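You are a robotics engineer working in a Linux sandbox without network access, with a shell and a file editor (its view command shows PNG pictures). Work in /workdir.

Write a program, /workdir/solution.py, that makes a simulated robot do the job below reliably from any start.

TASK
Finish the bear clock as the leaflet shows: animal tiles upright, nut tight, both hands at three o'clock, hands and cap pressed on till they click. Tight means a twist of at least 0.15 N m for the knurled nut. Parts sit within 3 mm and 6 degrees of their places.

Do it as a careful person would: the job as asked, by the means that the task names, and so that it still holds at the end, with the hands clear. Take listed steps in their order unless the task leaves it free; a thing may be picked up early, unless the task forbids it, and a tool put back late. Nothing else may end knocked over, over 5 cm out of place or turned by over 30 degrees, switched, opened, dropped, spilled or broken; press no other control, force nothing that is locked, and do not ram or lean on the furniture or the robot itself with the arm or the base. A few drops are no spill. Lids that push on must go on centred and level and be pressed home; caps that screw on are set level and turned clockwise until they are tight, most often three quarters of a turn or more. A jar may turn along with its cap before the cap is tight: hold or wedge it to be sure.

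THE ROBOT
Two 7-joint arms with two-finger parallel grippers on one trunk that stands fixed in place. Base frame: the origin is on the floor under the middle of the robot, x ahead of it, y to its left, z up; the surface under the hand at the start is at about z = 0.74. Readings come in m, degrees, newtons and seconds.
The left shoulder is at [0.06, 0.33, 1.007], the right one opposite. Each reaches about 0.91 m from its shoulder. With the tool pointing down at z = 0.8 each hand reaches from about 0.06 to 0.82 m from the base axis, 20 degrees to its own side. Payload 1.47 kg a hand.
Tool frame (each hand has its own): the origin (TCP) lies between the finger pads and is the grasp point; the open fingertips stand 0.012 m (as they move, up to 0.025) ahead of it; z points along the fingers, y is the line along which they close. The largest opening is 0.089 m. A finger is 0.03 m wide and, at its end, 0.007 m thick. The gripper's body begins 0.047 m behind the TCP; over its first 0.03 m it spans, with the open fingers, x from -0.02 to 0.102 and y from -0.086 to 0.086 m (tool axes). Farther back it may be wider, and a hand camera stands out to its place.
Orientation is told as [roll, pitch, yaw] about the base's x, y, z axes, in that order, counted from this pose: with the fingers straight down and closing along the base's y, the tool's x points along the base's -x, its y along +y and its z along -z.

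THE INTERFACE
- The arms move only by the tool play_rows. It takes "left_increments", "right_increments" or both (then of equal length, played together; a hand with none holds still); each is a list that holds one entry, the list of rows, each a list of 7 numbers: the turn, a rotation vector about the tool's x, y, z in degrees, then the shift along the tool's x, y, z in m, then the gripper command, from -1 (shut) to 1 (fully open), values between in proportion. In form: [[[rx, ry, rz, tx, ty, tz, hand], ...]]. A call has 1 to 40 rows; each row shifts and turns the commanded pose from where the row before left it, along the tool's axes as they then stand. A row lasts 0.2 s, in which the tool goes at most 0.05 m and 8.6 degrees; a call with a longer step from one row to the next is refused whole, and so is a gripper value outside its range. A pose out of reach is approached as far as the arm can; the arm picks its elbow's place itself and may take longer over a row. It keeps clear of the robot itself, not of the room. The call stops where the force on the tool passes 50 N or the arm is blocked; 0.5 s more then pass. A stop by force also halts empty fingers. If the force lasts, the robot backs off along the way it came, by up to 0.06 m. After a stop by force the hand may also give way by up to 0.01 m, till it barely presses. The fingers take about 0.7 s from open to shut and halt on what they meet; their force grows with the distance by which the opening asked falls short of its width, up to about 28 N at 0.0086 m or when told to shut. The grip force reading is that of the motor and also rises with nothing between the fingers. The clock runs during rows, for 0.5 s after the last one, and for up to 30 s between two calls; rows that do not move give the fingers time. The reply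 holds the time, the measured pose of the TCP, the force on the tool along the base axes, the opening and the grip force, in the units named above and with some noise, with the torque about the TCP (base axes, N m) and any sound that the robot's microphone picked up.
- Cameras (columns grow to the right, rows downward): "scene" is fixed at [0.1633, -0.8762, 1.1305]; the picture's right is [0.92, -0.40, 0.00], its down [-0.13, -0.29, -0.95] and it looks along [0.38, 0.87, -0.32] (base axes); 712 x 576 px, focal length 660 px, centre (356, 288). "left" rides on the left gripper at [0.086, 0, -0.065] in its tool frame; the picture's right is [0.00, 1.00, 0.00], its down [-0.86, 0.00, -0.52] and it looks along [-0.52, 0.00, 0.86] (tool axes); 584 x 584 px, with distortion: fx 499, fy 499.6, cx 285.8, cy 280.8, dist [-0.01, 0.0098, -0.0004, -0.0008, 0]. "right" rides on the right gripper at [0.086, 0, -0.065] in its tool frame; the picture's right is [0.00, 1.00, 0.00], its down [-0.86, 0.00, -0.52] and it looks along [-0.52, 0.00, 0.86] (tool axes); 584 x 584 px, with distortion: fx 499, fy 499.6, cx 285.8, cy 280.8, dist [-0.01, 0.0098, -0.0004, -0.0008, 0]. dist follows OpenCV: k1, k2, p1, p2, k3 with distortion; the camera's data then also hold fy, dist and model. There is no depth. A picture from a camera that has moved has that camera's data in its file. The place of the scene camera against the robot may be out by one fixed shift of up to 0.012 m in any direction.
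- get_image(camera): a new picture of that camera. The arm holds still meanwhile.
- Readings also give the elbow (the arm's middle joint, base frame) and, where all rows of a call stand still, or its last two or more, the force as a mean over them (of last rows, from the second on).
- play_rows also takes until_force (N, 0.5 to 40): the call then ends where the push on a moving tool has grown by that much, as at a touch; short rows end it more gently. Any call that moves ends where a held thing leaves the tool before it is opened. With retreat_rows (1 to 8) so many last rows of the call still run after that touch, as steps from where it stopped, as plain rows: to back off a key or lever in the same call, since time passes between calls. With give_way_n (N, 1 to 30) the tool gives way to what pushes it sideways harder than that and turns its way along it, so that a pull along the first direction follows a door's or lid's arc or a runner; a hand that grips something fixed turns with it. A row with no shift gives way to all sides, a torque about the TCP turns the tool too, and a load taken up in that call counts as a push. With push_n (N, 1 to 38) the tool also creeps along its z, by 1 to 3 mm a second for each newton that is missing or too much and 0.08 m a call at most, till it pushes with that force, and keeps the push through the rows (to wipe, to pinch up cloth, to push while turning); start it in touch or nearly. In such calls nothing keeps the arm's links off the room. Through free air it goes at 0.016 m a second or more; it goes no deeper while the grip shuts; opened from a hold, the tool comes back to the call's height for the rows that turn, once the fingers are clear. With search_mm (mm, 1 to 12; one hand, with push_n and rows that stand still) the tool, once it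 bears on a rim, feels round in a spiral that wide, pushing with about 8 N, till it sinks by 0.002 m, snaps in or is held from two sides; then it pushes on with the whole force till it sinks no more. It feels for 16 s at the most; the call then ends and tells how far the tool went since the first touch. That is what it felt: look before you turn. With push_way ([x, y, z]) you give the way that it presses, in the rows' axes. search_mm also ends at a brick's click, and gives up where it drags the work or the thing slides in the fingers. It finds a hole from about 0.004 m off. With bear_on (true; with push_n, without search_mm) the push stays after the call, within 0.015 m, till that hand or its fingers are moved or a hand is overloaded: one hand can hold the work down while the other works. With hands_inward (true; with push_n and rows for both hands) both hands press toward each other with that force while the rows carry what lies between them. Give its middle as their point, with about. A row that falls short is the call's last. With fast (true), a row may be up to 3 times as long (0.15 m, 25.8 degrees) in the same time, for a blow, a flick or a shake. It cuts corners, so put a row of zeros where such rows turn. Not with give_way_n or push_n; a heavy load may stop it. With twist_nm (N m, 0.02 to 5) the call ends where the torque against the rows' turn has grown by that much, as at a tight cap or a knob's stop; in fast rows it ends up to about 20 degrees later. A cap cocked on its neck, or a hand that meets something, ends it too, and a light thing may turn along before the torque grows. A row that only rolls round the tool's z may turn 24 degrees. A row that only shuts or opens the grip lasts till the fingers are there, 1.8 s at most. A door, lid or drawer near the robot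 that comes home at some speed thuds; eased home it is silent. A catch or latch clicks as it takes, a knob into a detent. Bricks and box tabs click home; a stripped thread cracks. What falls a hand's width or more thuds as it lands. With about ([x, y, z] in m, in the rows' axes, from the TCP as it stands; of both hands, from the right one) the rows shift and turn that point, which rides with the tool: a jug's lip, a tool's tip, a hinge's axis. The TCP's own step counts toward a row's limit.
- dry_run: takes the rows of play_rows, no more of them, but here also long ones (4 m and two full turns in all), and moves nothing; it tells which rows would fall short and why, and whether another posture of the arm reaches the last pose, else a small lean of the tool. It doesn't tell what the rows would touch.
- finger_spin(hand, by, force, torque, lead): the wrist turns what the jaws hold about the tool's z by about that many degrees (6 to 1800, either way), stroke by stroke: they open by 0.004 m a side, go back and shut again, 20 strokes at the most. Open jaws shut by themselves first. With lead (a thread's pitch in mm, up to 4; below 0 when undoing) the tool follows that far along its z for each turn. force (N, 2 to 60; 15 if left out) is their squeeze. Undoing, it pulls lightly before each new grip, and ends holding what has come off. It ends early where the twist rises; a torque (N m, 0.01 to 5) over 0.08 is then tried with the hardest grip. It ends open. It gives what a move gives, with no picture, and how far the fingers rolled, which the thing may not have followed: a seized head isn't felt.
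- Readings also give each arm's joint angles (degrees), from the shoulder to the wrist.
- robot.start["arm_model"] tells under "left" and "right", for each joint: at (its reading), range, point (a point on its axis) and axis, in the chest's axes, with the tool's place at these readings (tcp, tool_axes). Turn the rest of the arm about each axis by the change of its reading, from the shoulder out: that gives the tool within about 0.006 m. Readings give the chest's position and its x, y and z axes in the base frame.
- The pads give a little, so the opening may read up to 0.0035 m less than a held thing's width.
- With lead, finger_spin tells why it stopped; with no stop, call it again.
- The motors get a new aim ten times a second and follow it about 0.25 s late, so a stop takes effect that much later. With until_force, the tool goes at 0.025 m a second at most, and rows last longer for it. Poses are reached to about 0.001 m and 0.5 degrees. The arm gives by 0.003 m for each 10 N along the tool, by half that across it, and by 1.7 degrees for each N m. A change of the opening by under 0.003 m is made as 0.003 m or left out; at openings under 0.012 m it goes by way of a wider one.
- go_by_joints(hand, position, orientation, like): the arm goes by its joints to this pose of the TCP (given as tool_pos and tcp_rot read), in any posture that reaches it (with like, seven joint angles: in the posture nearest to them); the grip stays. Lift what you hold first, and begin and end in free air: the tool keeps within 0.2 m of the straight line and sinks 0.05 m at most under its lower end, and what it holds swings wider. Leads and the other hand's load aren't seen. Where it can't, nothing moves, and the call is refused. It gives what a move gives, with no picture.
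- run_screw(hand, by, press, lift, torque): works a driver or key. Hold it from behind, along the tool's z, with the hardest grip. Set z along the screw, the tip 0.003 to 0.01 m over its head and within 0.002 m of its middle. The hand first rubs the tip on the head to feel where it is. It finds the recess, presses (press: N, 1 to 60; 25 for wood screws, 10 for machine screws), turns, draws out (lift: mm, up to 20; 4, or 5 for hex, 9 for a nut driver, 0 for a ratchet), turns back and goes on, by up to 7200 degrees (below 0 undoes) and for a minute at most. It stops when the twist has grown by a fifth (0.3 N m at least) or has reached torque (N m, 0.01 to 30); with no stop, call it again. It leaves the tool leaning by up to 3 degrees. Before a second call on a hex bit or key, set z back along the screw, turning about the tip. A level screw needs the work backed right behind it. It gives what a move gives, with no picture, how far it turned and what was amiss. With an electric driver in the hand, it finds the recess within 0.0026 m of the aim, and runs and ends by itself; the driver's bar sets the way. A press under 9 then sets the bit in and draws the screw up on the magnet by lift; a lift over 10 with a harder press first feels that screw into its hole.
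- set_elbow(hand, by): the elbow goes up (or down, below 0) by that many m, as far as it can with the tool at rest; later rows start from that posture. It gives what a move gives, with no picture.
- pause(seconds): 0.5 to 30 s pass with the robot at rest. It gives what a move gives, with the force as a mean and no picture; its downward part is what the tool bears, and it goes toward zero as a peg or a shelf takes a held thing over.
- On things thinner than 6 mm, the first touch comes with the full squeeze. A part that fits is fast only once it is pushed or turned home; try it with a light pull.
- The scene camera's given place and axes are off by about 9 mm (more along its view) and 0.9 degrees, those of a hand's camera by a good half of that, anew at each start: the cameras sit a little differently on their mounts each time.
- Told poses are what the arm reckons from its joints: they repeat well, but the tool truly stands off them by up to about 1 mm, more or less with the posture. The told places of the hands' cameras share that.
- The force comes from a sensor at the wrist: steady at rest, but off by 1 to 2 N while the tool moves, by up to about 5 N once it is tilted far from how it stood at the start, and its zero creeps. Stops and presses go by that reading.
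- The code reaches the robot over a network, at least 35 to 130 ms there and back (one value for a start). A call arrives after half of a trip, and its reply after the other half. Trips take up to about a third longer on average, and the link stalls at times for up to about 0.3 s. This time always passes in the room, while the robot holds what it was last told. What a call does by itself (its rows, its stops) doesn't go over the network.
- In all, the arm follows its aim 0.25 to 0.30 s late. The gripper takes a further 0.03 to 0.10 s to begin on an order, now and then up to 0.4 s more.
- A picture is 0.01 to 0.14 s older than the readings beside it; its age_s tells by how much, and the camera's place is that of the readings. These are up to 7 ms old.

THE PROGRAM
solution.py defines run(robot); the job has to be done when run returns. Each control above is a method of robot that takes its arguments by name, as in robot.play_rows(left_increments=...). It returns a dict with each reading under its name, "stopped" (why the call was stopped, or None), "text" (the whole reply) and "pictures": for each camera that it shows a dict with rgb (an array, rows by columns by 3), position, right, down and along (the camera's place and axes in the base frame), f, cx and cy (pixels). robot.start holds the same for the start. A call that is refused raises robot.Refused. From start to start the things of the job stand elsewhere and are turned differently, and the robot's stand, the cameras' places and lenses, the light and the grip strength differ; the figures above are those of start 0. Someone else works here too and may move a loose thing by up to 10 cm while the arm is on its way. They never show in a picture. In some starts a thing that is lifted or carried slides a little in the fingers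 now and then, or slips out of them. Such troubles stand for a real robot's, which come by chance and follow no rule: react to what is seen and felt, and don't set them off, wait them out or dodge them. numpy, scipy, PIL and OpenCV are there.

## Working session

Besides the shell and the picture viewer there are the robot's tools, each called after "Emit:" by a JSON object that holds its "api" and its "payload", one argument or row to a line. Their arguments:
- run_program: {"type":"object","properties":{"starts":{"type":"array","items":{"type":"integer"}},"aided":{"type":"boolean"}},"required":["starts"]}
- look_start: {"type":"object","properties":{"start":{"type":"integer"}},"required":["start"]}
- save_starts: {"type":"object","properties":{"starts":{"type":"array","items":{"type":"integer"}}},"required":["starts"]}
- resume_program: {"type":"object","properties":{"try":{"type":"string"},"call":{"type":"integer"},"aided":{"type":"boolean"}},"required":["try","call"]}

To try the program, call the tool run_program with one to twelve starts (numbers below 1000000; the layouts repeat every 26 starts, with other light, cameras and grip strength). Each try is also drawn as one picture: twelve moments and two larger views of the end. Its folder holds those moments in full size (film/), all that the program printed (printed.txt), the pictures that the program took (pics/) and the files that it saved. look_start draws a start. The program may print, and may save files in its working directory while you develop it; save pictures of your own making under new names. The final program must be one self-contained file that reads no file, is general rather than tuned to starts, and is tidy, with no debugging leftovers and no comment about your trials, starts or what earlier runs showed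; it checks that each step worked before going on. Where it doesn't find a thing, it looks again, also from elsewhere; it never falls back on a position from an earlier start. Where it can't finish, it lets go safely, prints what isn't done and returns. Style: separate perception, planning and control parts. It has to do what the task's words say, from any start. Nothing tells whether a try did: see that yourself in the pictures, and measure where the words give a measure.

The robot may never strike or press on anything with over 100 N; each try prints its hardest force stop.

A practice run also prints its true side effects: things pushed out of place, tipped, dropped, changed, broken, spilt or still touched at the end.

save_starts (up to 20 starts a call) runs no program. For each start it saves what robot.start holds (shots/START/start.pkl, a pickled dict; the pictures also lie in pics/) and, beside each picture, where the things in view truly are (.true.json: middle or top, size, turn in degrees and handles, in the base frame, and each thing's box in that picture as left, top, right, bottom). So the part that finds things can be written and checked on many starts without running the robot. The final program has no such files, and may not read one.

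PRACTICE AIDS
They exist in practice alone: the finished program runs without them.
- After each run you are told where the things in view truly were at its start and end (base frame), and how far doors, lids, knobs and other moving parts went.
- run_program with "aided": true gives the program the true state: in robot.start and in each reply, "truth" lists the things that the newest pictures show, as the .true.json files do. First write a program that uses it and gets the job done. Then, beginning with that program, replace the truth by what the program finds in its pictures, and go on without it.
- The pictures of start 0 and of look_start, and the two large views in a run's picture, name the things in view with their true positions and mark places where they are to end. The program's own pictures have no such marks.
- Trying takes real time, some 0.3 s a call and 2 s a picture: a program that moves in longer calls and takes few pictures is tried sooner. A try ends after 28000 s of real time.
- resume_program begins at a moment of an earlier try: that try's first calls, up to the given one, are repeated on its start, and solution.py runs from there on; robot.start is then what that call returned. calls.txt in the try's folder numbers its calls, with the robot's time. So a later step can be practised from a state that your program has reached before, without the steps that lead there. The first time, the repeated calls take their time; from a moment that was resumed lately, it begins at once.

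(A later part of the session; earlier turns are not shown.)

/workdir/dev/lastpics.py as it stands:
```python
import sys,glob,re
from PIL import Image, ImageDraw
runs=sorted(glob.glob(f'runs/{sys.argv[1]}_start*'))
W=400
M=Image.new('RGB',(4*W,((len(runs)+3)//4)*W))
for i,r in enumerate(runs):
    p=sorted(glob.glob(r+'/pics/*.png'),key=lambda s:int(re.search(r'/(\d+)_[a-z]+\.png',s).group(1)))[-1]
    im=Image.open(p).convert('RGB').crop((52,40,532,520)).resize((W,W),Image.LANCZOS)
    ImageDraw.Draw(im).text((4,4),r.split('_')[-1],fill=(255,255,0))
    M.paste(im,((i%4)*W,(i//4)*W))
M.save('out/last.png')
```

Emit:
{"api": "run_program", "payload": {
  "starts": [2081,2082,2083,2084,2085,2086,2087,2088,2089,2090,2091,2092]
}}

```text
start 2081: the program ran to its end; ended at 600 s after 307 calls; force stops 0; side effects: none; picture: runs/075_start2081/film.png
truly, at the start (base frame, m): cow hour tile middle [0.484, 0.317, 0.747], turned 32.0 degrees; flower tile middle [0.628, -0.138, 0.747], turned -176.0 degrees; flower tile middle [0.569, 0.422, 0.747], turned 0.0 degrees; hen hour tile middle [0.389, -0.123, 0.747], turned -176.0 degrees; flower tile middle [0.557, 0.323, 0.747], turned 7.0 degrees; piglet hour tile middle [0.49, -0.1, 0.747], turned 71.0 degrees; flower tile middle [0.637, 0.409, 0.747], turned -84.0 degrees; flower tile middle [0.546, -0.154, 0.747], turned -57.0 degrees; panda hour tile middle [0.647, 0.353, 0.747], turned 52.0 degrees; flower tile middle [0.703, -0.077, 0.747], turned 158.0 degrees; flower tile middle [0.735, 0.308, 0.747], turned 139.0 degrees; flower tile middle [0.684, -0.173, 0.747], turned -143.0 degrees; rosette middle [0.407, 0.416, 0.744], turned 46.0 degrees; knurled nut middle [0.49, 0.57, 0.746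], turned 7.0 degrees; short clock hand middle [0.564, -0.249, 0.745], turned 50.0 degrees; long clock hand middle [0.635, -0.333, 0.745], turned -166.0 degrees
truly, at the end (base frame, m): cow hour tile middle [0.583, 0.002, 0.772], turned -89.0 degrees; flower tile middle [0.531, 0.016, 0.772], turned -180.0 degrees; flower tile middle [0.492, 0.161, 0.772], turned 0.0 degrees; hen hour tile middle [0.687, 0.109, 0.772], turned -90.0 degrees; flower tile middle [0.53, 0.199, 0.772], turned 0.0 degrees; piglet hour tile middle [0.478, 0.108, 0.772], turned -90.0 degrees; flower tile middle [0.674, 0.16, 0.772], turned -90.0 degrees; flower tile middle [0.636, 0.017, 0.772], turned 0.0 degrees; panda hour tile middle [0.583, 0.213, 0.772], turned -90.0 degrees; flower tile middle [0.674, 0.055, 0.772], turned -180.0 degrees; flower tile middle [0.635, 0.199, 0.772], turned 90.0 degrees; flower tile middle [0.492, 0.056, 0.772], turned -91.0 degrees; rosette middle [0.583, 0.107, 0.774], turned 0.0 degrees; knurled nut middle [0.583, 0.108, 0.785], turned -58.0 degrees; short clock hand middle [0.583, 0.087, 0.797], turned -90.0 degrees; long clock hand middle [0.616, 0.108, 0.808], turned -89.0 degrees
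piglet tile: it has slid in the fingers
The clock is finished.

start 2082: the program ran to its end; ended at 688 s after 336 calls; force stops 0; side effects: none; picture: runs/075_start2082/film.png
truly, at the start (base frame, m): cow hour tile middle [0.529, 0.294, 0.747], turned 18.0 degrees; flower tile middle [0.444, -0.19, 0.747], turned 18.0 degrees; flower tile middle [0.442, 0.325, 0.747], turned 88.0 degrees; hen hour tile middle [0.566, -0.139, 0.747], turned -123.0 degrees; flower tile middle [0.73, 0.313, 0.747], turned -104.0 degrees; piglet hour tile middle [0.633, -0.119, 0.747], turned -75.0 degrees; flower tile middle [0.659, 0.253, 0.747], turned -25.0 degrees; flower tile middle [0.565, -0.219, 0.747], turned 68.0 degrees; panda hour tile middle [0.6, 0.269, 0.747], turned 132.0 degrees; flower tile middle [0.698, -0.12, 0.747], turned -117.0 degrees; flower tile middle [0.659, 0.314, 0.747], turned -100.0 degrees; flower tile middle [0.666, -0.22, 0.747], turned -122.0 degrees; rosette middle [0.641, 0.395, 0.744], turned 48.0 degrees; knurled nut middle [0.679, 0.482, 0.746], turned -145.0 degrees; short clock hand middle [0.489, -0.261, 0.745], turned -137.0 degrees; long clock hand middle [0.828, -0.255, 0.745], turned -55.0 degrees
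truly, at the end (base frame, m): cow hour tile middle [0.633, -0.047, 0.772], turned -90.0 degrees; flower tile middle [0.581, -0.033, 0.772], turned 0.0 degrees; flower tile middle [0.541, 0.11, 0.772], turned 90.0 degrees; hen hour tile middle [0.738, 0.058, 0.772], turned -90.0 degrees; flower tile middle [0.58, 0.148, 0.772], turned -90.0 degrees; piglet hour tile middle [0.528, 0.058, 0.772], turned -89.0 degrees; flower tile middle [0.724, 0.111, 0.772], turned 0.0 degrees; flower tile middle [0.686, -0.033, 0.772], turned 90.0 degrees; panda hour tile middle [0.633, 0.163, 0.772], turned -90.0 degrees; flower tile middle [0.724, 0.006, 0.772], turned -90.0 degrees; flower tile middle [0.685, 0.149, 0.772], turned -90.0 degrees; flower tile middle [0.542, 0.005, 0.772], turned -90.0 degrees; rosette middle [0.633, 0.058, 0.774], turned 0.0 degrees; knurled nut middle [0.633, 0.058, 0.785], turned 154.0 degrees; short clock hand middle [0.633, 0.037, 0.797], turned -90.0 degrees; long clock hand middle [0.666, 0.059, 0.808], turned -89.0 degrees
piglet tile: the fingers closed to 0 mm
The clock is finished.

start 2083: the program ran to its end; ended at 603 s after 289 calls; force stops 0; side effects: none; picture: runs/075_start2083/film.png
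truly, at the start (base frame, m): cow hour tile middle [0.502, 0.13, 0.747], turned -157.0 degrees; flower tile middle [0.503, -0.276, 0.747], turned 141.0 degrees; flower tile middle [0.372, 0.091, 0.747], turned 180.0 degrees; hen hour tile middle [0.575, -0.352, 0.747], turned 163.0 degrees; flower tile middle [0.668, 0.137, 0.747], turned -8.0 degrees; piglet hour tile middle [0.644, -0.217, 0.747], turned -172.0 degrees; flower tile middle [0.564, 0.136, 0.747], turned -153.0 degrees; flower tile middle [0.621, -0.288, 0.747], turned -79.0 degrees; panda hour tile middle [0.728, 0.172, 0.747], turned 101.0 degrees; flower tile middle [0.804, -0.242, 0.747], turned -41.0 degrees; flower tile middle [0.762, 0.253, 0.747], turned -67.0 degrees; flower tile middle [0.709, -0.249, 0.747], turned -97.0 degrees; rosette middle [0.627, 0.398, 0.744], turned -64.0 degrees; knurled nut middle [0.579, 0.269, 0.746], turned 91.0 degrees; short clock hand middle [0.437, -0.374, 0.745], turned -61.0 degrees; long clock hand middle [0.678, -0.486, 0.745], turned 156.0 degrees
truly, at the end (base frame, m): cow hour tile middle [0.633, -0.146, 0.772], turned -90.0 degrees; flower tile middle [0.581, -0.132, 0.772], turned 180.0 degrees; flower tile middle [0.543, 0.011, 0.772], turned -180.0 degrees; hen hour tile middle [0.738, -0.041, 0.772], turned -90.0 degrees; flower tile middle [0.581, 0.049, 0.772], turned 0.0 degrees; piglet hour tile middle [0.528, -0.041, 0.772], turned -90.0 degrees; flower tile middle [0.724, 0.011, 0.772], turned 179.0 degrees; flower tile middle [0.686, -0.133, 0.772], turned -90.0 degrees; panda hour tile middle [0.634, 0.063, 0.772], turned -90.0 degrees; flower tile middle [0.724, -0.094, 0.772], turned 0.0 degrees; flower tile middle [0.685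, 0.05, 0.772], turned -90.0 degrees; flower tile middle [0.542, -0.094, 0.772], turned -90.0 degrees; rosette middle [0.633, -0.041, 0.774], turned -90.0 degrees; knurled nut middle [0.633, -0.041, 0.785], turned 35.0 degrees; short clock hand middle [0.633, -0.062, 0.797], turned -90.0 degrees; long clock hand middle [0.666, -0.042, 0.808], turned -90.0 degrees
The clock is finished.

start 2084: the program ran to its end; ended at 718 s after 352 calls; force stops 0; side effects: none; picture: runs/075_start2084/film.png
truly, at the start (base frame, m): cow hour tile middle [0.494, 0.197, 0.747], turned 29.0 degrees; flower tile middle [0.468, 0.006, 0.747], turned 80.0 degrees; flower tile middle [0.564, 0.308, 0.747], turned -80.0 degrees; hen hour tile middle [0.463, -0.097, 0.747], turned 112.0 degrees; flower tile middle [0.63, 0.29, 0.747], turned 69.0 degrees; piglet hour tile middle [0.646, -0.084, 0.747], turned -80.0 degrees; flower tile middle [0.639, 0.387, 0.747], turned 86.0 degrees; flower tile middle [0.575, -0.13, 0.747], turned -14.0 degrees; panda hour tile middle [0.756, 0.331, 0.747], turned -67.0 degrees; flower tile middle [0.841, -0.117, 0.747], turned -7.0 degrees; flower tile middle [0.838, 0.462, 0.747], turned 67.0 degrees; flower tile middle [0.717, -0.128, 0.747], turned -92.0 degrees; rosette middle [0.823, 0.304, 0.744], turned -73.0 degrees; knurled nut middle [0.77, 0.386, 0.746], turned -155.0 degrees; short clock hand middle [0.531, -0.175, 0.745], turned -9.0 degrees; long clock hand middle [0.745, -0.284, 0.745], turned -161.0 degrees
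truly, at the end (base frame, m): cow hour tile middle [0.683, 0.003, 0.772], turned -90.0 degrees; flower tile middle [0.631, 0.017, 0.772], turned 90.0 degrees; flower tile middle [0.592, 0.161, 0.772], turned -90.0 degrees; hen hour tile middle [0.788, 0.108, 0.772], turned -90.0 degrees; flower tile middle [0.631, 0.199, 0.772], turned 90.0 degrees; piglet hour tile middle [0.578, 0.109, 0.772], turned -90.0 degrees; flower tile middle [0.774, 0.161, 0.772], turned 90.0 degrees; flower tile middle [0.736, 0.017, 0.772], turned 0.0 degrees; panda hour tile middle [0.684, 0.213, 0.772], turned -90.0 degrees; flower tile middle [0.774, 0.056, 0.772], turned 0.0 degrees; flower tile middle [0.736, 0.2, 0.772], turned 0.0 degrees; flower tile middle [0.593, 0.056, 0.772], turned -90.0 degrees; rosette middle [0.682, 0.108, 0.774], turned -90.0 degrees; knurled nut middle [0.683, 0.108, 0.785], turned 144.0 degrees; short clock hand middle [0.683, 0.087, 0.797], turned -90.0 degrees; long clock hand middle [0.716, 0.108, 0.808], turned -91.0 degrees
pink flower tile: it has slid in the fingers
pink flower tile: it has slid in the fingers
The clock is finished.

start 2085: the program ran to its end; ended at 764 s after 387 calls; force stops 0; side effects: none; picture: runs/075_start2085/film.png
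truly, at the start (base frame, m): cow hour tile middle [0.482, 0.125, 0.747], turned -81.0 degrees; flower tile middle [0.463, -0.132, 0.747], turned -150.0 degrees; flower tile middle [0.547, 0.227, 0.747], turned -159.0 degrees; hen hour tile middle [0.499, -0.256, 0.747], turned 22.0 degrees; flower tile middle [0.748, 0.253, 0.747], turned 132.0 degrees; piglet hour tile middle [0.75, -0.159, 0.747], turned -35.0 degrees; flower tile middle [0.655, 0.288, 0.747], turned -13.0 degrees; flower tile middle [0.618, -0.122, 0.747], turned 120.0 degrees; panda hour tile middle [0.812, 0.229, 0.747], turned -127.0 degrees; flower tile middle [0.702, -0.214, 0.747], turned 152.0 degrees; flower tile middle [0.736, 0.352, 0.747], turned -165.0 degrees; flower tile middle [0.843, -0.236, 0.747], turned 74.0 degrees; rosette middle [0.432, 0.42, 0.744], turned -176.0 degrees; knurled nut middle [0.682, 0.417, 0.746], turned -43.0 degrees; short clock hand middle [0.708, -0.348, 0.745], turned 114.0 degrees; long clock hand middle [0.848, -0.313, 0.745], turned 144.0 degrees
truly, at the end (base frame, m): cow hour tile middle [0.683, -0.046, 0.772], turned -90.0 degrees; flower tile middle [0.631, -0.032, 0.772], turned -180.0 degrees; flower tile middle [0.592, 0.111, 0.772], turned 180.0 degrees; hen hour tile middle [0.787, 0.059, 0.772], turned -90.0 degrees; flower tile middle [0.63, 0.15, 0.772], turned 90.0 degrees; piglet hour tile middle [0.578, 0.059, 0.772], turned -90.0 degrees; flower tile middle [0.592, 0.006, 0.772], turned 0.0 degrees; flower tile middle [0.735, -0.032, 0.772], turned 90.0 degrees; panda hour tile middle [0.682, 0.163, 0.772], turned -90.0 degrees; flower tile middle [0.774, 0.006, 0.772], turned 180.0 degrees; flower tile middle [0.735, 0.15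, 0.772], turned 180.0 degrees; flower tile middle [0.774, 0.111, 0.772], turned 91.0 degrees; rosette middle [0.683, 0.058, 0.774], turned 135.0 degrees; knurled nut middle [0.683, 0.059, 0.785], turned -81.0 degrees; short clock hand middle [0.683, 0.038, 0.797], turned -89.0 degrees; long clock hand middle [0.716, 0.058, 0.808], turned -90.0 degrees
The clock is finished.

start 2086: the program ran to its end; ended at 714 s after 333 calls; force stops 0; side effects: none; picture: runs/075_start2086/film.png
truly, at the start (base frame, m): cow hour tile middle [0.503, 0.215, 0.747], turned 5.0 degrees; flower tile middle [0.656, -0.063, 0.747], turned 121.0 degrees; flower tile middle [0.597, 0.421, 0.747], turned 88.0 degrees; hen hour tile middle [0.548, -0.103, 0.747], turned 148.0 degrees; flower tile middle [0.668, 0.295, 0.747], turned 28.0 degrees; piglet hour tile middle [0.715, -0.084, 0.747], turned -147.0 degrees; flower tile middle [0.57, 0.345, 0.747], turned 35.0 degrees; flower tile middle [0.585, -0.18, 0.747], turned -50.0 degrees; panda hour tile middle [0.802, 0.298, 0.747], turned -67.0 degrees; flower tile middle [0.802, -0.112, 0.747], turned -40.0 degrees; flower tile middle [0.741, 0.309, 0.747], turned -81.0 degrees; flower tile middle [0.641, -0.15, 0.747], turned -102.0 degrees; rosette middle [0.679, 0.378, 0.744], turned 120.0 degrees; knurled nut middle [0.652, 0.523, 0.746], turned 166.0 degrees; short clock hand middle [0.635, -0.245, 0.745], turned 99.0 degrees; long clock hand middle [0.719, -0.165, 0.745], turned -12.0 degrees
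truly, at the end (base frame, m): cow hour tile middle [0.683, 0.003, 0.772], turned -90.0 degrees; flower tile middle [0.631, 0.018, 0.772], turned 90.0 degrees; flower tile middle [0.591, 0.161, 0.772], turned 90.0 degrees; hen hour tile middle [0.788, 0.108, 0.772], turned -90.0 degrees; flower tile middle [0.63, 0.199, 0.772], turned 0.0 degrees; piglet hour tile middle [0.578, 0.108, 0.772], turned -90.0 degrees; flower tile middle [0.774, 0.161, 0.772], turned 91.0 degrees; flower tile middle [0.735, 0.018, 0.772], turned 1.0 degrees; panda hour tile middle [0.683, 0.214, 0.772], turned -90.0 degrees; flower tile middle [0.774, 0.056, 0.772], turned -90.0 degrees; flower tile middle [0.736, 0.2, 0.772], turned -90.0 degrees; flower tile middle [0.592, 0.056, 0.772], turned -90.0 degrees; rosette middle [0.683, 0.108, 0.774], turned 90.0 degrees; knurled nut middle [0.683, 0.108, 0.785], turned 96.0 degrees; short clock hand middle [0.683, 0.087, 0.797], turned -89.0 degrees; long clock hand middle [0.716, 0.107, 0.808], turned -92.0 degrees
The clock is finished.

start 2087: the program ran to its end; ended at 758 s after 385 calls; force stops 0; side effects: none; picture: runs/075_start2087/film.png
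truly, at the start (base frame, m): cow hour tile middle [0.512, 0.069, 0.747], turned -120.0 degrees; flower tile middle [0.512, -0.163, 0.747], turned -171.0 degrees; flower tile middle [0.575, 0.24, 0.747], turned -27.0 degrees; hen hour tile middle [0.531, -0.258, 0.747], turned -86.0 degrees; flower tile middle [0.653, 0.136, 0.747], turned -63.0 degrees; piglet hour tile middle [0.659, -0.212, 0.747], turned -65.0 degrees; flower tile middle [0.559, 0.166, 0.747], turned -111.0 degrees; flower tile middle [0.682, -0.308, 0.747], turned -55.0 degrees; panda hour tile middle [0.735, 0.132, 0.747], turned -118.0 degrees; flower tile middle [0.738, -0.229, 0.747], turned 60.0 degrees; flower tile middle [0.839, 0.21, 0.747], turned -165.0 degrees; flower tile middle [0.794, -0.245, 0.747], turned -28.0 degrees; rosette middle [0.586, 0.409, 0.744], turned -136.0 degrees; knurled nut middle [0.727, 0.406, 0.746], turned 24.0 degrees; short clock hand middle [0.475, -0.43, 0.745], turned -69.0 degrees; long clock hand middle [0.622, -0.401, 0.745], turned 133.0 degrees
truly, at the end (base frame, m): cow hour tile middle [0.683, -0.147, 0.772], turned -90.0 degrees; flower tile middle [0.631, -0.132, 0.772], turned -180.0 degrees; flower tile middle [0.592, 0.011, 0.772], turned -90.0 degrees; hen hour tile middle [0.788, -0.041, 0.772], turned -90.0 degrees; flower tile middle [0.63, 0.049, 0.772], turned -90.0 degrees; piglet hour tile middle [0.578, -0.042, 0.772], turned -90.0 degrees; flower tile middle [0.592, -0.094, 0.772], turned -90.0 degrees; flower tile middle [0.736, -0.133, 0.772], turned 0.0 degrees; panda hour tile middle [0.683, 0.063, 0.772], turned -90.0 degrees; flower tile middle [0.774, -0.094, 0.772], turned 90.0 degrees; flower tile middle [0.736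, 0.049, 0.772], turned -180.0 degrees; flower tile middle [0.773, 0.011, 0.772], turned 0.0 degrees; rosette middle [0.684, -0.042, 0.774], turned -180.0 degrees; knurled nut middle [0.683, -0.042, 0.785], turned -48.0 degrees; short clock hand middle [0.683, -0.063, 0.797], turned -90.0 degrees; long clock hand middle [0.716, -0.042, 0.808], turned -91.0 degrees
knurled nut: it slipped out of the fingers
cow tile: it has slid in the fingers
The clock is finished.

start 2088: the program ran to its end; ended at 998 s after 454 calls; force stops 0; side effects: none; picture: runs/075_start2088/film.png
truly, at the start (base frame, m): cow hour tile middle [0.617, 0.229, 0.747], turned 36.0 degrees; flower tile middle [0.512, -0.056, 0.747], turned -139.0 degrees; flower tile middle [0.469, 0.285, 0.747], turned -106.0 degrees; hen hour tile middle [0.658, -0.252, 0.747], turned -16.0 degrees; flower tile middle [0.713, 0.236, 0.747], turned 2.0 degrees; piglet hour tile middle [0.576, -0.14, 0.747], turned -96.0 degrees; flower tile middle [0.667, 0.33, 0.747], turned -116.0 degrees; flower tile middle [0.69, -0.191, 0.747], turned -96.0 degrees; panda hour tile middle [0.73, 0.294, 0.747], turned -147.0 degrees; flower tile middle [0.764, -0.175, 0.747], turned 180.0 degrees; flower tile middle [0.84, 0.364, 0.747], turned -161.0 degrees; flower tile middle [0.913, -0.227, 0.747], turned 78.0 degrees; rosette middle [0.698, 0.464, 0.744], turned -33.0 degrees; knurled nut middle [0.783, 0.278, 0.746], turned -153.0 degrees; short clock hand middle [0.705, -0.385, 0.745], turned -3.0 degrees; long clock hand middle [0.739, -0.273, 0.745], turned -149.0 degrees
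truly, at the end (base frame, m): cow hour tile middle [0.68, -0.045, 0.772], turned -90.0 degrees; flower tile middle [0.628, -0.031, 0.772], turned 180.0 degrees; flower tile middle [0.589, 0.112, 0.772], turned -90.0 degrees; hen hour tile middle [0.786, 0.06, 0.772], turned -90.0 degrees; flower tile middle [0.628, 0.151, 0.772], turned 0.0 degrees; piglet hour tile middle [0.576, 0.06, 0.772], turned -90.0 degrees; flower tile middle [0.59, 0.008, 0.772], turned -180.0 degrees; flower tile middle [0.733, -0.031, 0.772], turned -90.0 degrees; panda hour tile middle [0.681, 0.165, 0.772], turned -90.0 degrees; flower tile middle [0.771, 0.008, 0.772], turned 90.0 degrees; flower tile middle [0.734, 0.151, 0.772], turned -180.0 degrees; flower tile middle [0.771, 0.113, 0.772], turned 90.0 degrees; rosette middle [0.681, 0.06, 0.774], turned -90.0 degrees; knurled nut middle [0.681, 0.06, 0.785], turned -173.0 degrees; short clock hand middle [0.681, 0.039, 0.797], turned -89.0 degrees; long clock hand middle [0.714, 0.059, 0.808], turned -91.0 degrees
rosette: it has slid in the fingers
knurled nut: it slipped out of the fingers
The clock is finished.

start 2089: the program ran to its end; ended at 638 s after 323 calls; force stops 0; side effects: none; picture: runs/075_start2089/film.png
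truly, at the start (base frame, m): cow hour tile middle [0.549, 0.156, 0.747], turned 105.0 degrees; flower tile middle [0.469, -0.22, 0.747], turned -103.0 degrees; flower tile middle [0.411, 0.179, 0.747], turned 43.0 degrees; hen hour tile middle [0.565, -0.278, 0.747], turned 29.0 degrees; flower tile middle [0.637, 0.131, 0.747], turned -86.0 degrees; piglet hour tile middle [0.57, -0.223, 0.747], turned -28.0 degrees; flower tile middle [0.463, 0.094, 0.747], turned -173.0 degrees; flower tile middle [0.638, -0.26, 0.747], turned -111.0 degrees; panda hour tile middle [0.658, 0.195, 0.747], turned 104.0 degrees; flower tile middle [0.743, -0.253, 0.747], turned -26.0 degrees; flower tile middle [0.686, 0.136, 0.747], turned -22.0 degrees; flower tile middle [0.727, -0.308, 0.747], turned -125.0 degrees; rosette middle [0.6, 0.275, 0.744], turned -63.0 degrees; knurled nut middle [0.58, 0.351, 0.746], turned -13.0 degrees; short clock hand middle [0.616, -0.408, 0.745], turned -147.0 degrees; long clock hand middle [0.722, -0.383, 0.745], turned -48.0 degrees
truly, at the end (base frame, m): cow hour tile middle [0.634, -0.147, 0.772], turned -90.0 degrees; flower tile middle [0.581, -0.132, 0.772], turned -90.0 degrees; flower tile middle [0.542, 0.011, 0.772], turned 0.0 degrees; hen hour tile middle [0.739, -0.042, 0.772], turned -90.0 degrees; piglet hour tile middle [0.529, -0.042, 0.772], turned -90.0 degrees; flower tile middle [0.542, -0.094, 0.772], turned 180.0 degrees; flower tile middle [0.686, -0.132, 0.772], turned -89.0 degrees; panda hour tile middle [0.633, 0.063, 0.772], turned -91.0 degrees; flower tile middle [0.724, -0.094, 0.772], turned 0.0 degrees; flower tile middle [0.686, 0.049, 0.772], turned -1.0 degrees; flower tile middle [0.724, 0.011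, 0.772], turned -90.0 degrees; rosette middle [0.633, -0.042, 0.774], turned -90.0 degrees; knurled nut middle [0.633, -0.042, 0.785], turned -79.0 degrees; short clock hand middle [0.633, -0.063, 0.797], turned -90.0 degrees; long clock hand middle [0.666, -0.041, 0.808], turned -89.0 degrees; centre cap middle [0.633, -0.042, 0.819], turned 105.0 degrees
The clock is finished.

start 2090: the program ran to its end; ended at 629 s after 322 calls; force stops 0; side effects: none; picture: runs/075_start2090/film.png
truly, at the start (base frame, m): cow hour tile middle [0.447, 0.192, 0.747], turned 107.0 degrees; flower tile middle [0.555, -0.22, 0.747], turned 75.0 degrees; flower tile middle [0.574, 0.231, 0.747], turned -125.0 degrees; hen hour tile middle [0.438, -0.215, 0.747], turned -32.0 degrees; flower tile middle [0.666, 0.275, 0.747], turned 73.0 degrees; piglet hour tile middle [0.612, -0.135, 0.747], turned -31.0 degrees; flower tile middle [0.588, 0.382, 0.747], turned 170.0 degrees; flower tile middle [0.649, -0.193, 0.747], turned -49.0 degrees; panda hour tile middle [0.862, 0.26, 0.747], turned 43.0 degrees; flower tile middle [0.757, -0.132, 0.747], turned -70.0 degrees; flower tile middle [0.8, 0.327, 0.747], turned -16.0 degrees; flower tile middle [0.717, -0.21, 0.747], turned 39.0 degrees; rosette middle [0.443, 0.289, 0.744], turned 29.0 degrees; knurled nut middle [0.748, 0.534, 0.746], turned -163.0 degrees; short clock hand middle [0.584, -0.323, 0.745], turned -122.0 degrees; long clock hand middle [0.748, -0.349, 0.745], turned 177.0 degrees
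truly, at the end (base frame, m): cow hour tile middle [0.633, -0.047, 0.772], turned -90.0 degrees; flower tile middle [0.581, -0.032, 0.772], turned 90.0 degrees; flower tile middle [0.542, 0.11, 0.772], turned 180.0 degrees; hen hour tile middle [0.738, 0.059, 0.772], turned -90.0 degrees; flower tile middle [0.581, 0.149, 0.772], turned 90.0 degrees; piglet hour tile middle [0.527, 0.058, 0.772], turned -90.0 degrees; flower tile middle [0.724, 0.11, 0.772], turned -179.0 degrees; flower tile middle [0.685, -0.032, 0.772], turned 0.0 degrees; panda hour tile middle [0.632, 0.163, 0.772], turned -90.0 degrees; flower tile middle [0.724, 0.005, 0.772], turned -90.0 degrees; flower tile middle [0.685, 0.149, 0.772], turned 0.0 degrees; flower tile middle [0.541, 0.005, 0.772], turned 90.0 degrees; rosette middle [0.632, 0.057, 0.774], turned 0.0 degrees; knurled nut middle [0.633, 0.058, 0.785], turned 124.0 degrees; short clock hand middle [0.632, 0.037, 0.797], turned -91.0 degrees; long clock hand middle [0.666, 0.058, 0.808], turned -90.0 degrees
cow tile: it has slid in the fingers
The clock is finished.

start 2091: the program ran to its end; ended at 619 s after 317 calls; force stops 0; side effects: none; picture: runs/075_start2091/film.png
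truly, at the start (base frame, m): cow hour tile middle [0.471, 0.229, 0.747], turned -100.0 degrees; flower tile middle [0.521, -0.175, 0.747], turned 103.0 degrees; flower tile middle [0.437, 0.307, 0.747], turned 100.0 degrees; hen hour tile middle [0.527, -0.259, 0.747], turned -179.0 degrees; flower tile middle [0.634, 0.238, 0.747], turned -95.0 degrees; piglet hour tile middle [0.557, -0.12, 0.747], turned -56.0 degrees; flower tile middle [0.616, 0.377, 0.747], turned 71.0 degrees; flower tile middle [0.633, -0.18, 0.747], turned 13.0 degrees; panda hour tile middle [0.687, 0.26, 0.747], turned -8.0 degrees; flower tile middle [0.64, -0.128, 0.747], turned -110.0 degrees; flower tile middle [0.609, 0.302, 0.747], turned -63.0 degrees; flower tile middle [0.723, -0.202, 0.747], turned -98.0 degrees; rosette middle [0.544, 0.383, 0.744], turned 5.0 degrees; knurled nut middle [0.553, 0.506, 0.746], turned -102.0 degrees; short clock hand middle [0.527, -0.367, 0.745], turned 151.0 degrees; long clock hand middle [0.706, -0.307, 0.745], turned -103.0 degrees
truly, at the end (base frame, m): cow hour tile middle [0.582, -0.048, 0.772], turned -90.0 degrees; flower tile middle [0.53, -0.034, 0.772], turned 90.0 degrees; flower tile middle [0.491, 0.11, 0.772], turned 90.0 degrees; hen hour tile middle [0.686, 0.057, 0.772], turned -90.0 degrees; flower tile middle [0.53, 0.148, 0.772], turned -90.0 degrees; piglet hour tile middle [0.477, 0.058, 0.772], turned -90.0 degrees; flower tile middle [0.673, 0.11, 0.772], turned 90.0 degrees; flower tile middle [0.635, -0.033, 0.772], turned 0.0 degrees; panda hour tile middle [0.582, 0.162, 0.772], turned -90.0 degrees; flower tile middle [0.673, 0.005, 0.772], turned -90.0 degrees; flower tile middle [0.635, 0.149, 0.772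], turned -90.0 degrees; flower tile middle [0.492, 0.005, 0.772], turned -90.0 degrees; rosette middle [0.581, 0.057, 0.774], turned -45.0 degrees; knurled nut middle [0.582, 0.057, 0.785], turned -172.0 degrees; short clock hand middle [0.582, 0.036, 0.797], turned -90.0 degrees; long clock hand middle [0.615, 0.057, 0.808], turned -90.0 degrees
cow tile: it has slid in the fingers
The clock is finished.

start 2092: the program ran to its end; ended at 620 s after 318 calls; force stops 0; side effects: none; picture: runs/075_start2092/film.png
truly, at the start (base frame, m): cow hour tile middle [0.577, 0.252, 0.747], turned 148.0 degrees; flower tile middle [0.464, -0.093, 0.747], turned -64.0 degrees; flower tile middle [0.414, 0.23, 0.747], turned 56.0 degrees; hen hour tile middle [0.555, -0.116, 0.747], turned -84.0 degrees; flower tile middle [0.741, 0.228, 0.747], turned 96.0 degrees; piglet hour tile middle [0.607, -0.155, 0.747], turned 27.0 degrees; flower tile middle [0.517, 0.397, 0.747], turned -89.0 degrees; flower tile middle [0.625, -0.228, 0.747], turned -69.0 degrees; panda hour tile middle [0.632, 0.264, 0.747], turned -109.0 degrees; flower tile middle [0.691, -0.137, 0.747], turned 59.0 degrees; flower tile middle [0.732, 0.295, 0.747], turned 1.0 degrees; flower tile middle [0.756, -0.231, 0.747], turned -80.0 degrees; rosette middle [0.894, 0.362, 0.744], turned 95.0 degrees; knurled nut middle [0.606, 0.508, 0.746], turned -71.0 degrees; short clock hand middle [0.556, -0.209, 0.745], turned 11.0 degrees; long clock hand middle [0.601, -0.407, 0.745], turned -158.0 degrees
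truly, at the end (base frame, m): cow hour tile middle [0.632, -0.047, 0.772], turned -90.0 degrees; flower tile middle [0.58, -0.033, 0.772], turned -90.0 degrees; flower tile middle [0.541, 0.11, 0.772], turned 90.0 degrees; hen hour tile middle [0.737, 0.058, 0.772], turned -89.0 degrees; flower tile middle [0.58, 0.148, 0.772], turned 90.0 degrees; piglet hour tile middle [0.527, 0.058, 0.772], turned -90.0 degrees; flower tile middle [0.723, 0.11, 0.772], turned -90.0 degrees; flower tile middle [0.686, -0.033, 0.772], turned -90.0 degrees; panda hour tile middle [0.632, 0.163, 0.772], turned -90.0 degrees; flower tile middle [0.723, 0.005, 0.772], turned 91.0 degrees; flower tile middle [0.685, 0.149, 0.772], turned 0.0 degrees; flower tile middle [0.542, 0.005, 0.772], turned -89.0 degrees; rosette middle [0.633, 0.057, 0.774], turned 45.0 degrees; knurled nut middle [0.632, 0.058, 0.785], turned -138.0 degrees; short clock hand middle [0.632, 0.037, 0.797], turned -90.0 degrees; long clock hand middle [0.665, 0.059, 0.808], turned -88.0 degrees
panda tile: the fingers closed to 0 mm
The clock is finished.
```

```bash
cd /workdir; python dev/lastpics.py 075
```

```text
(no output)
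```

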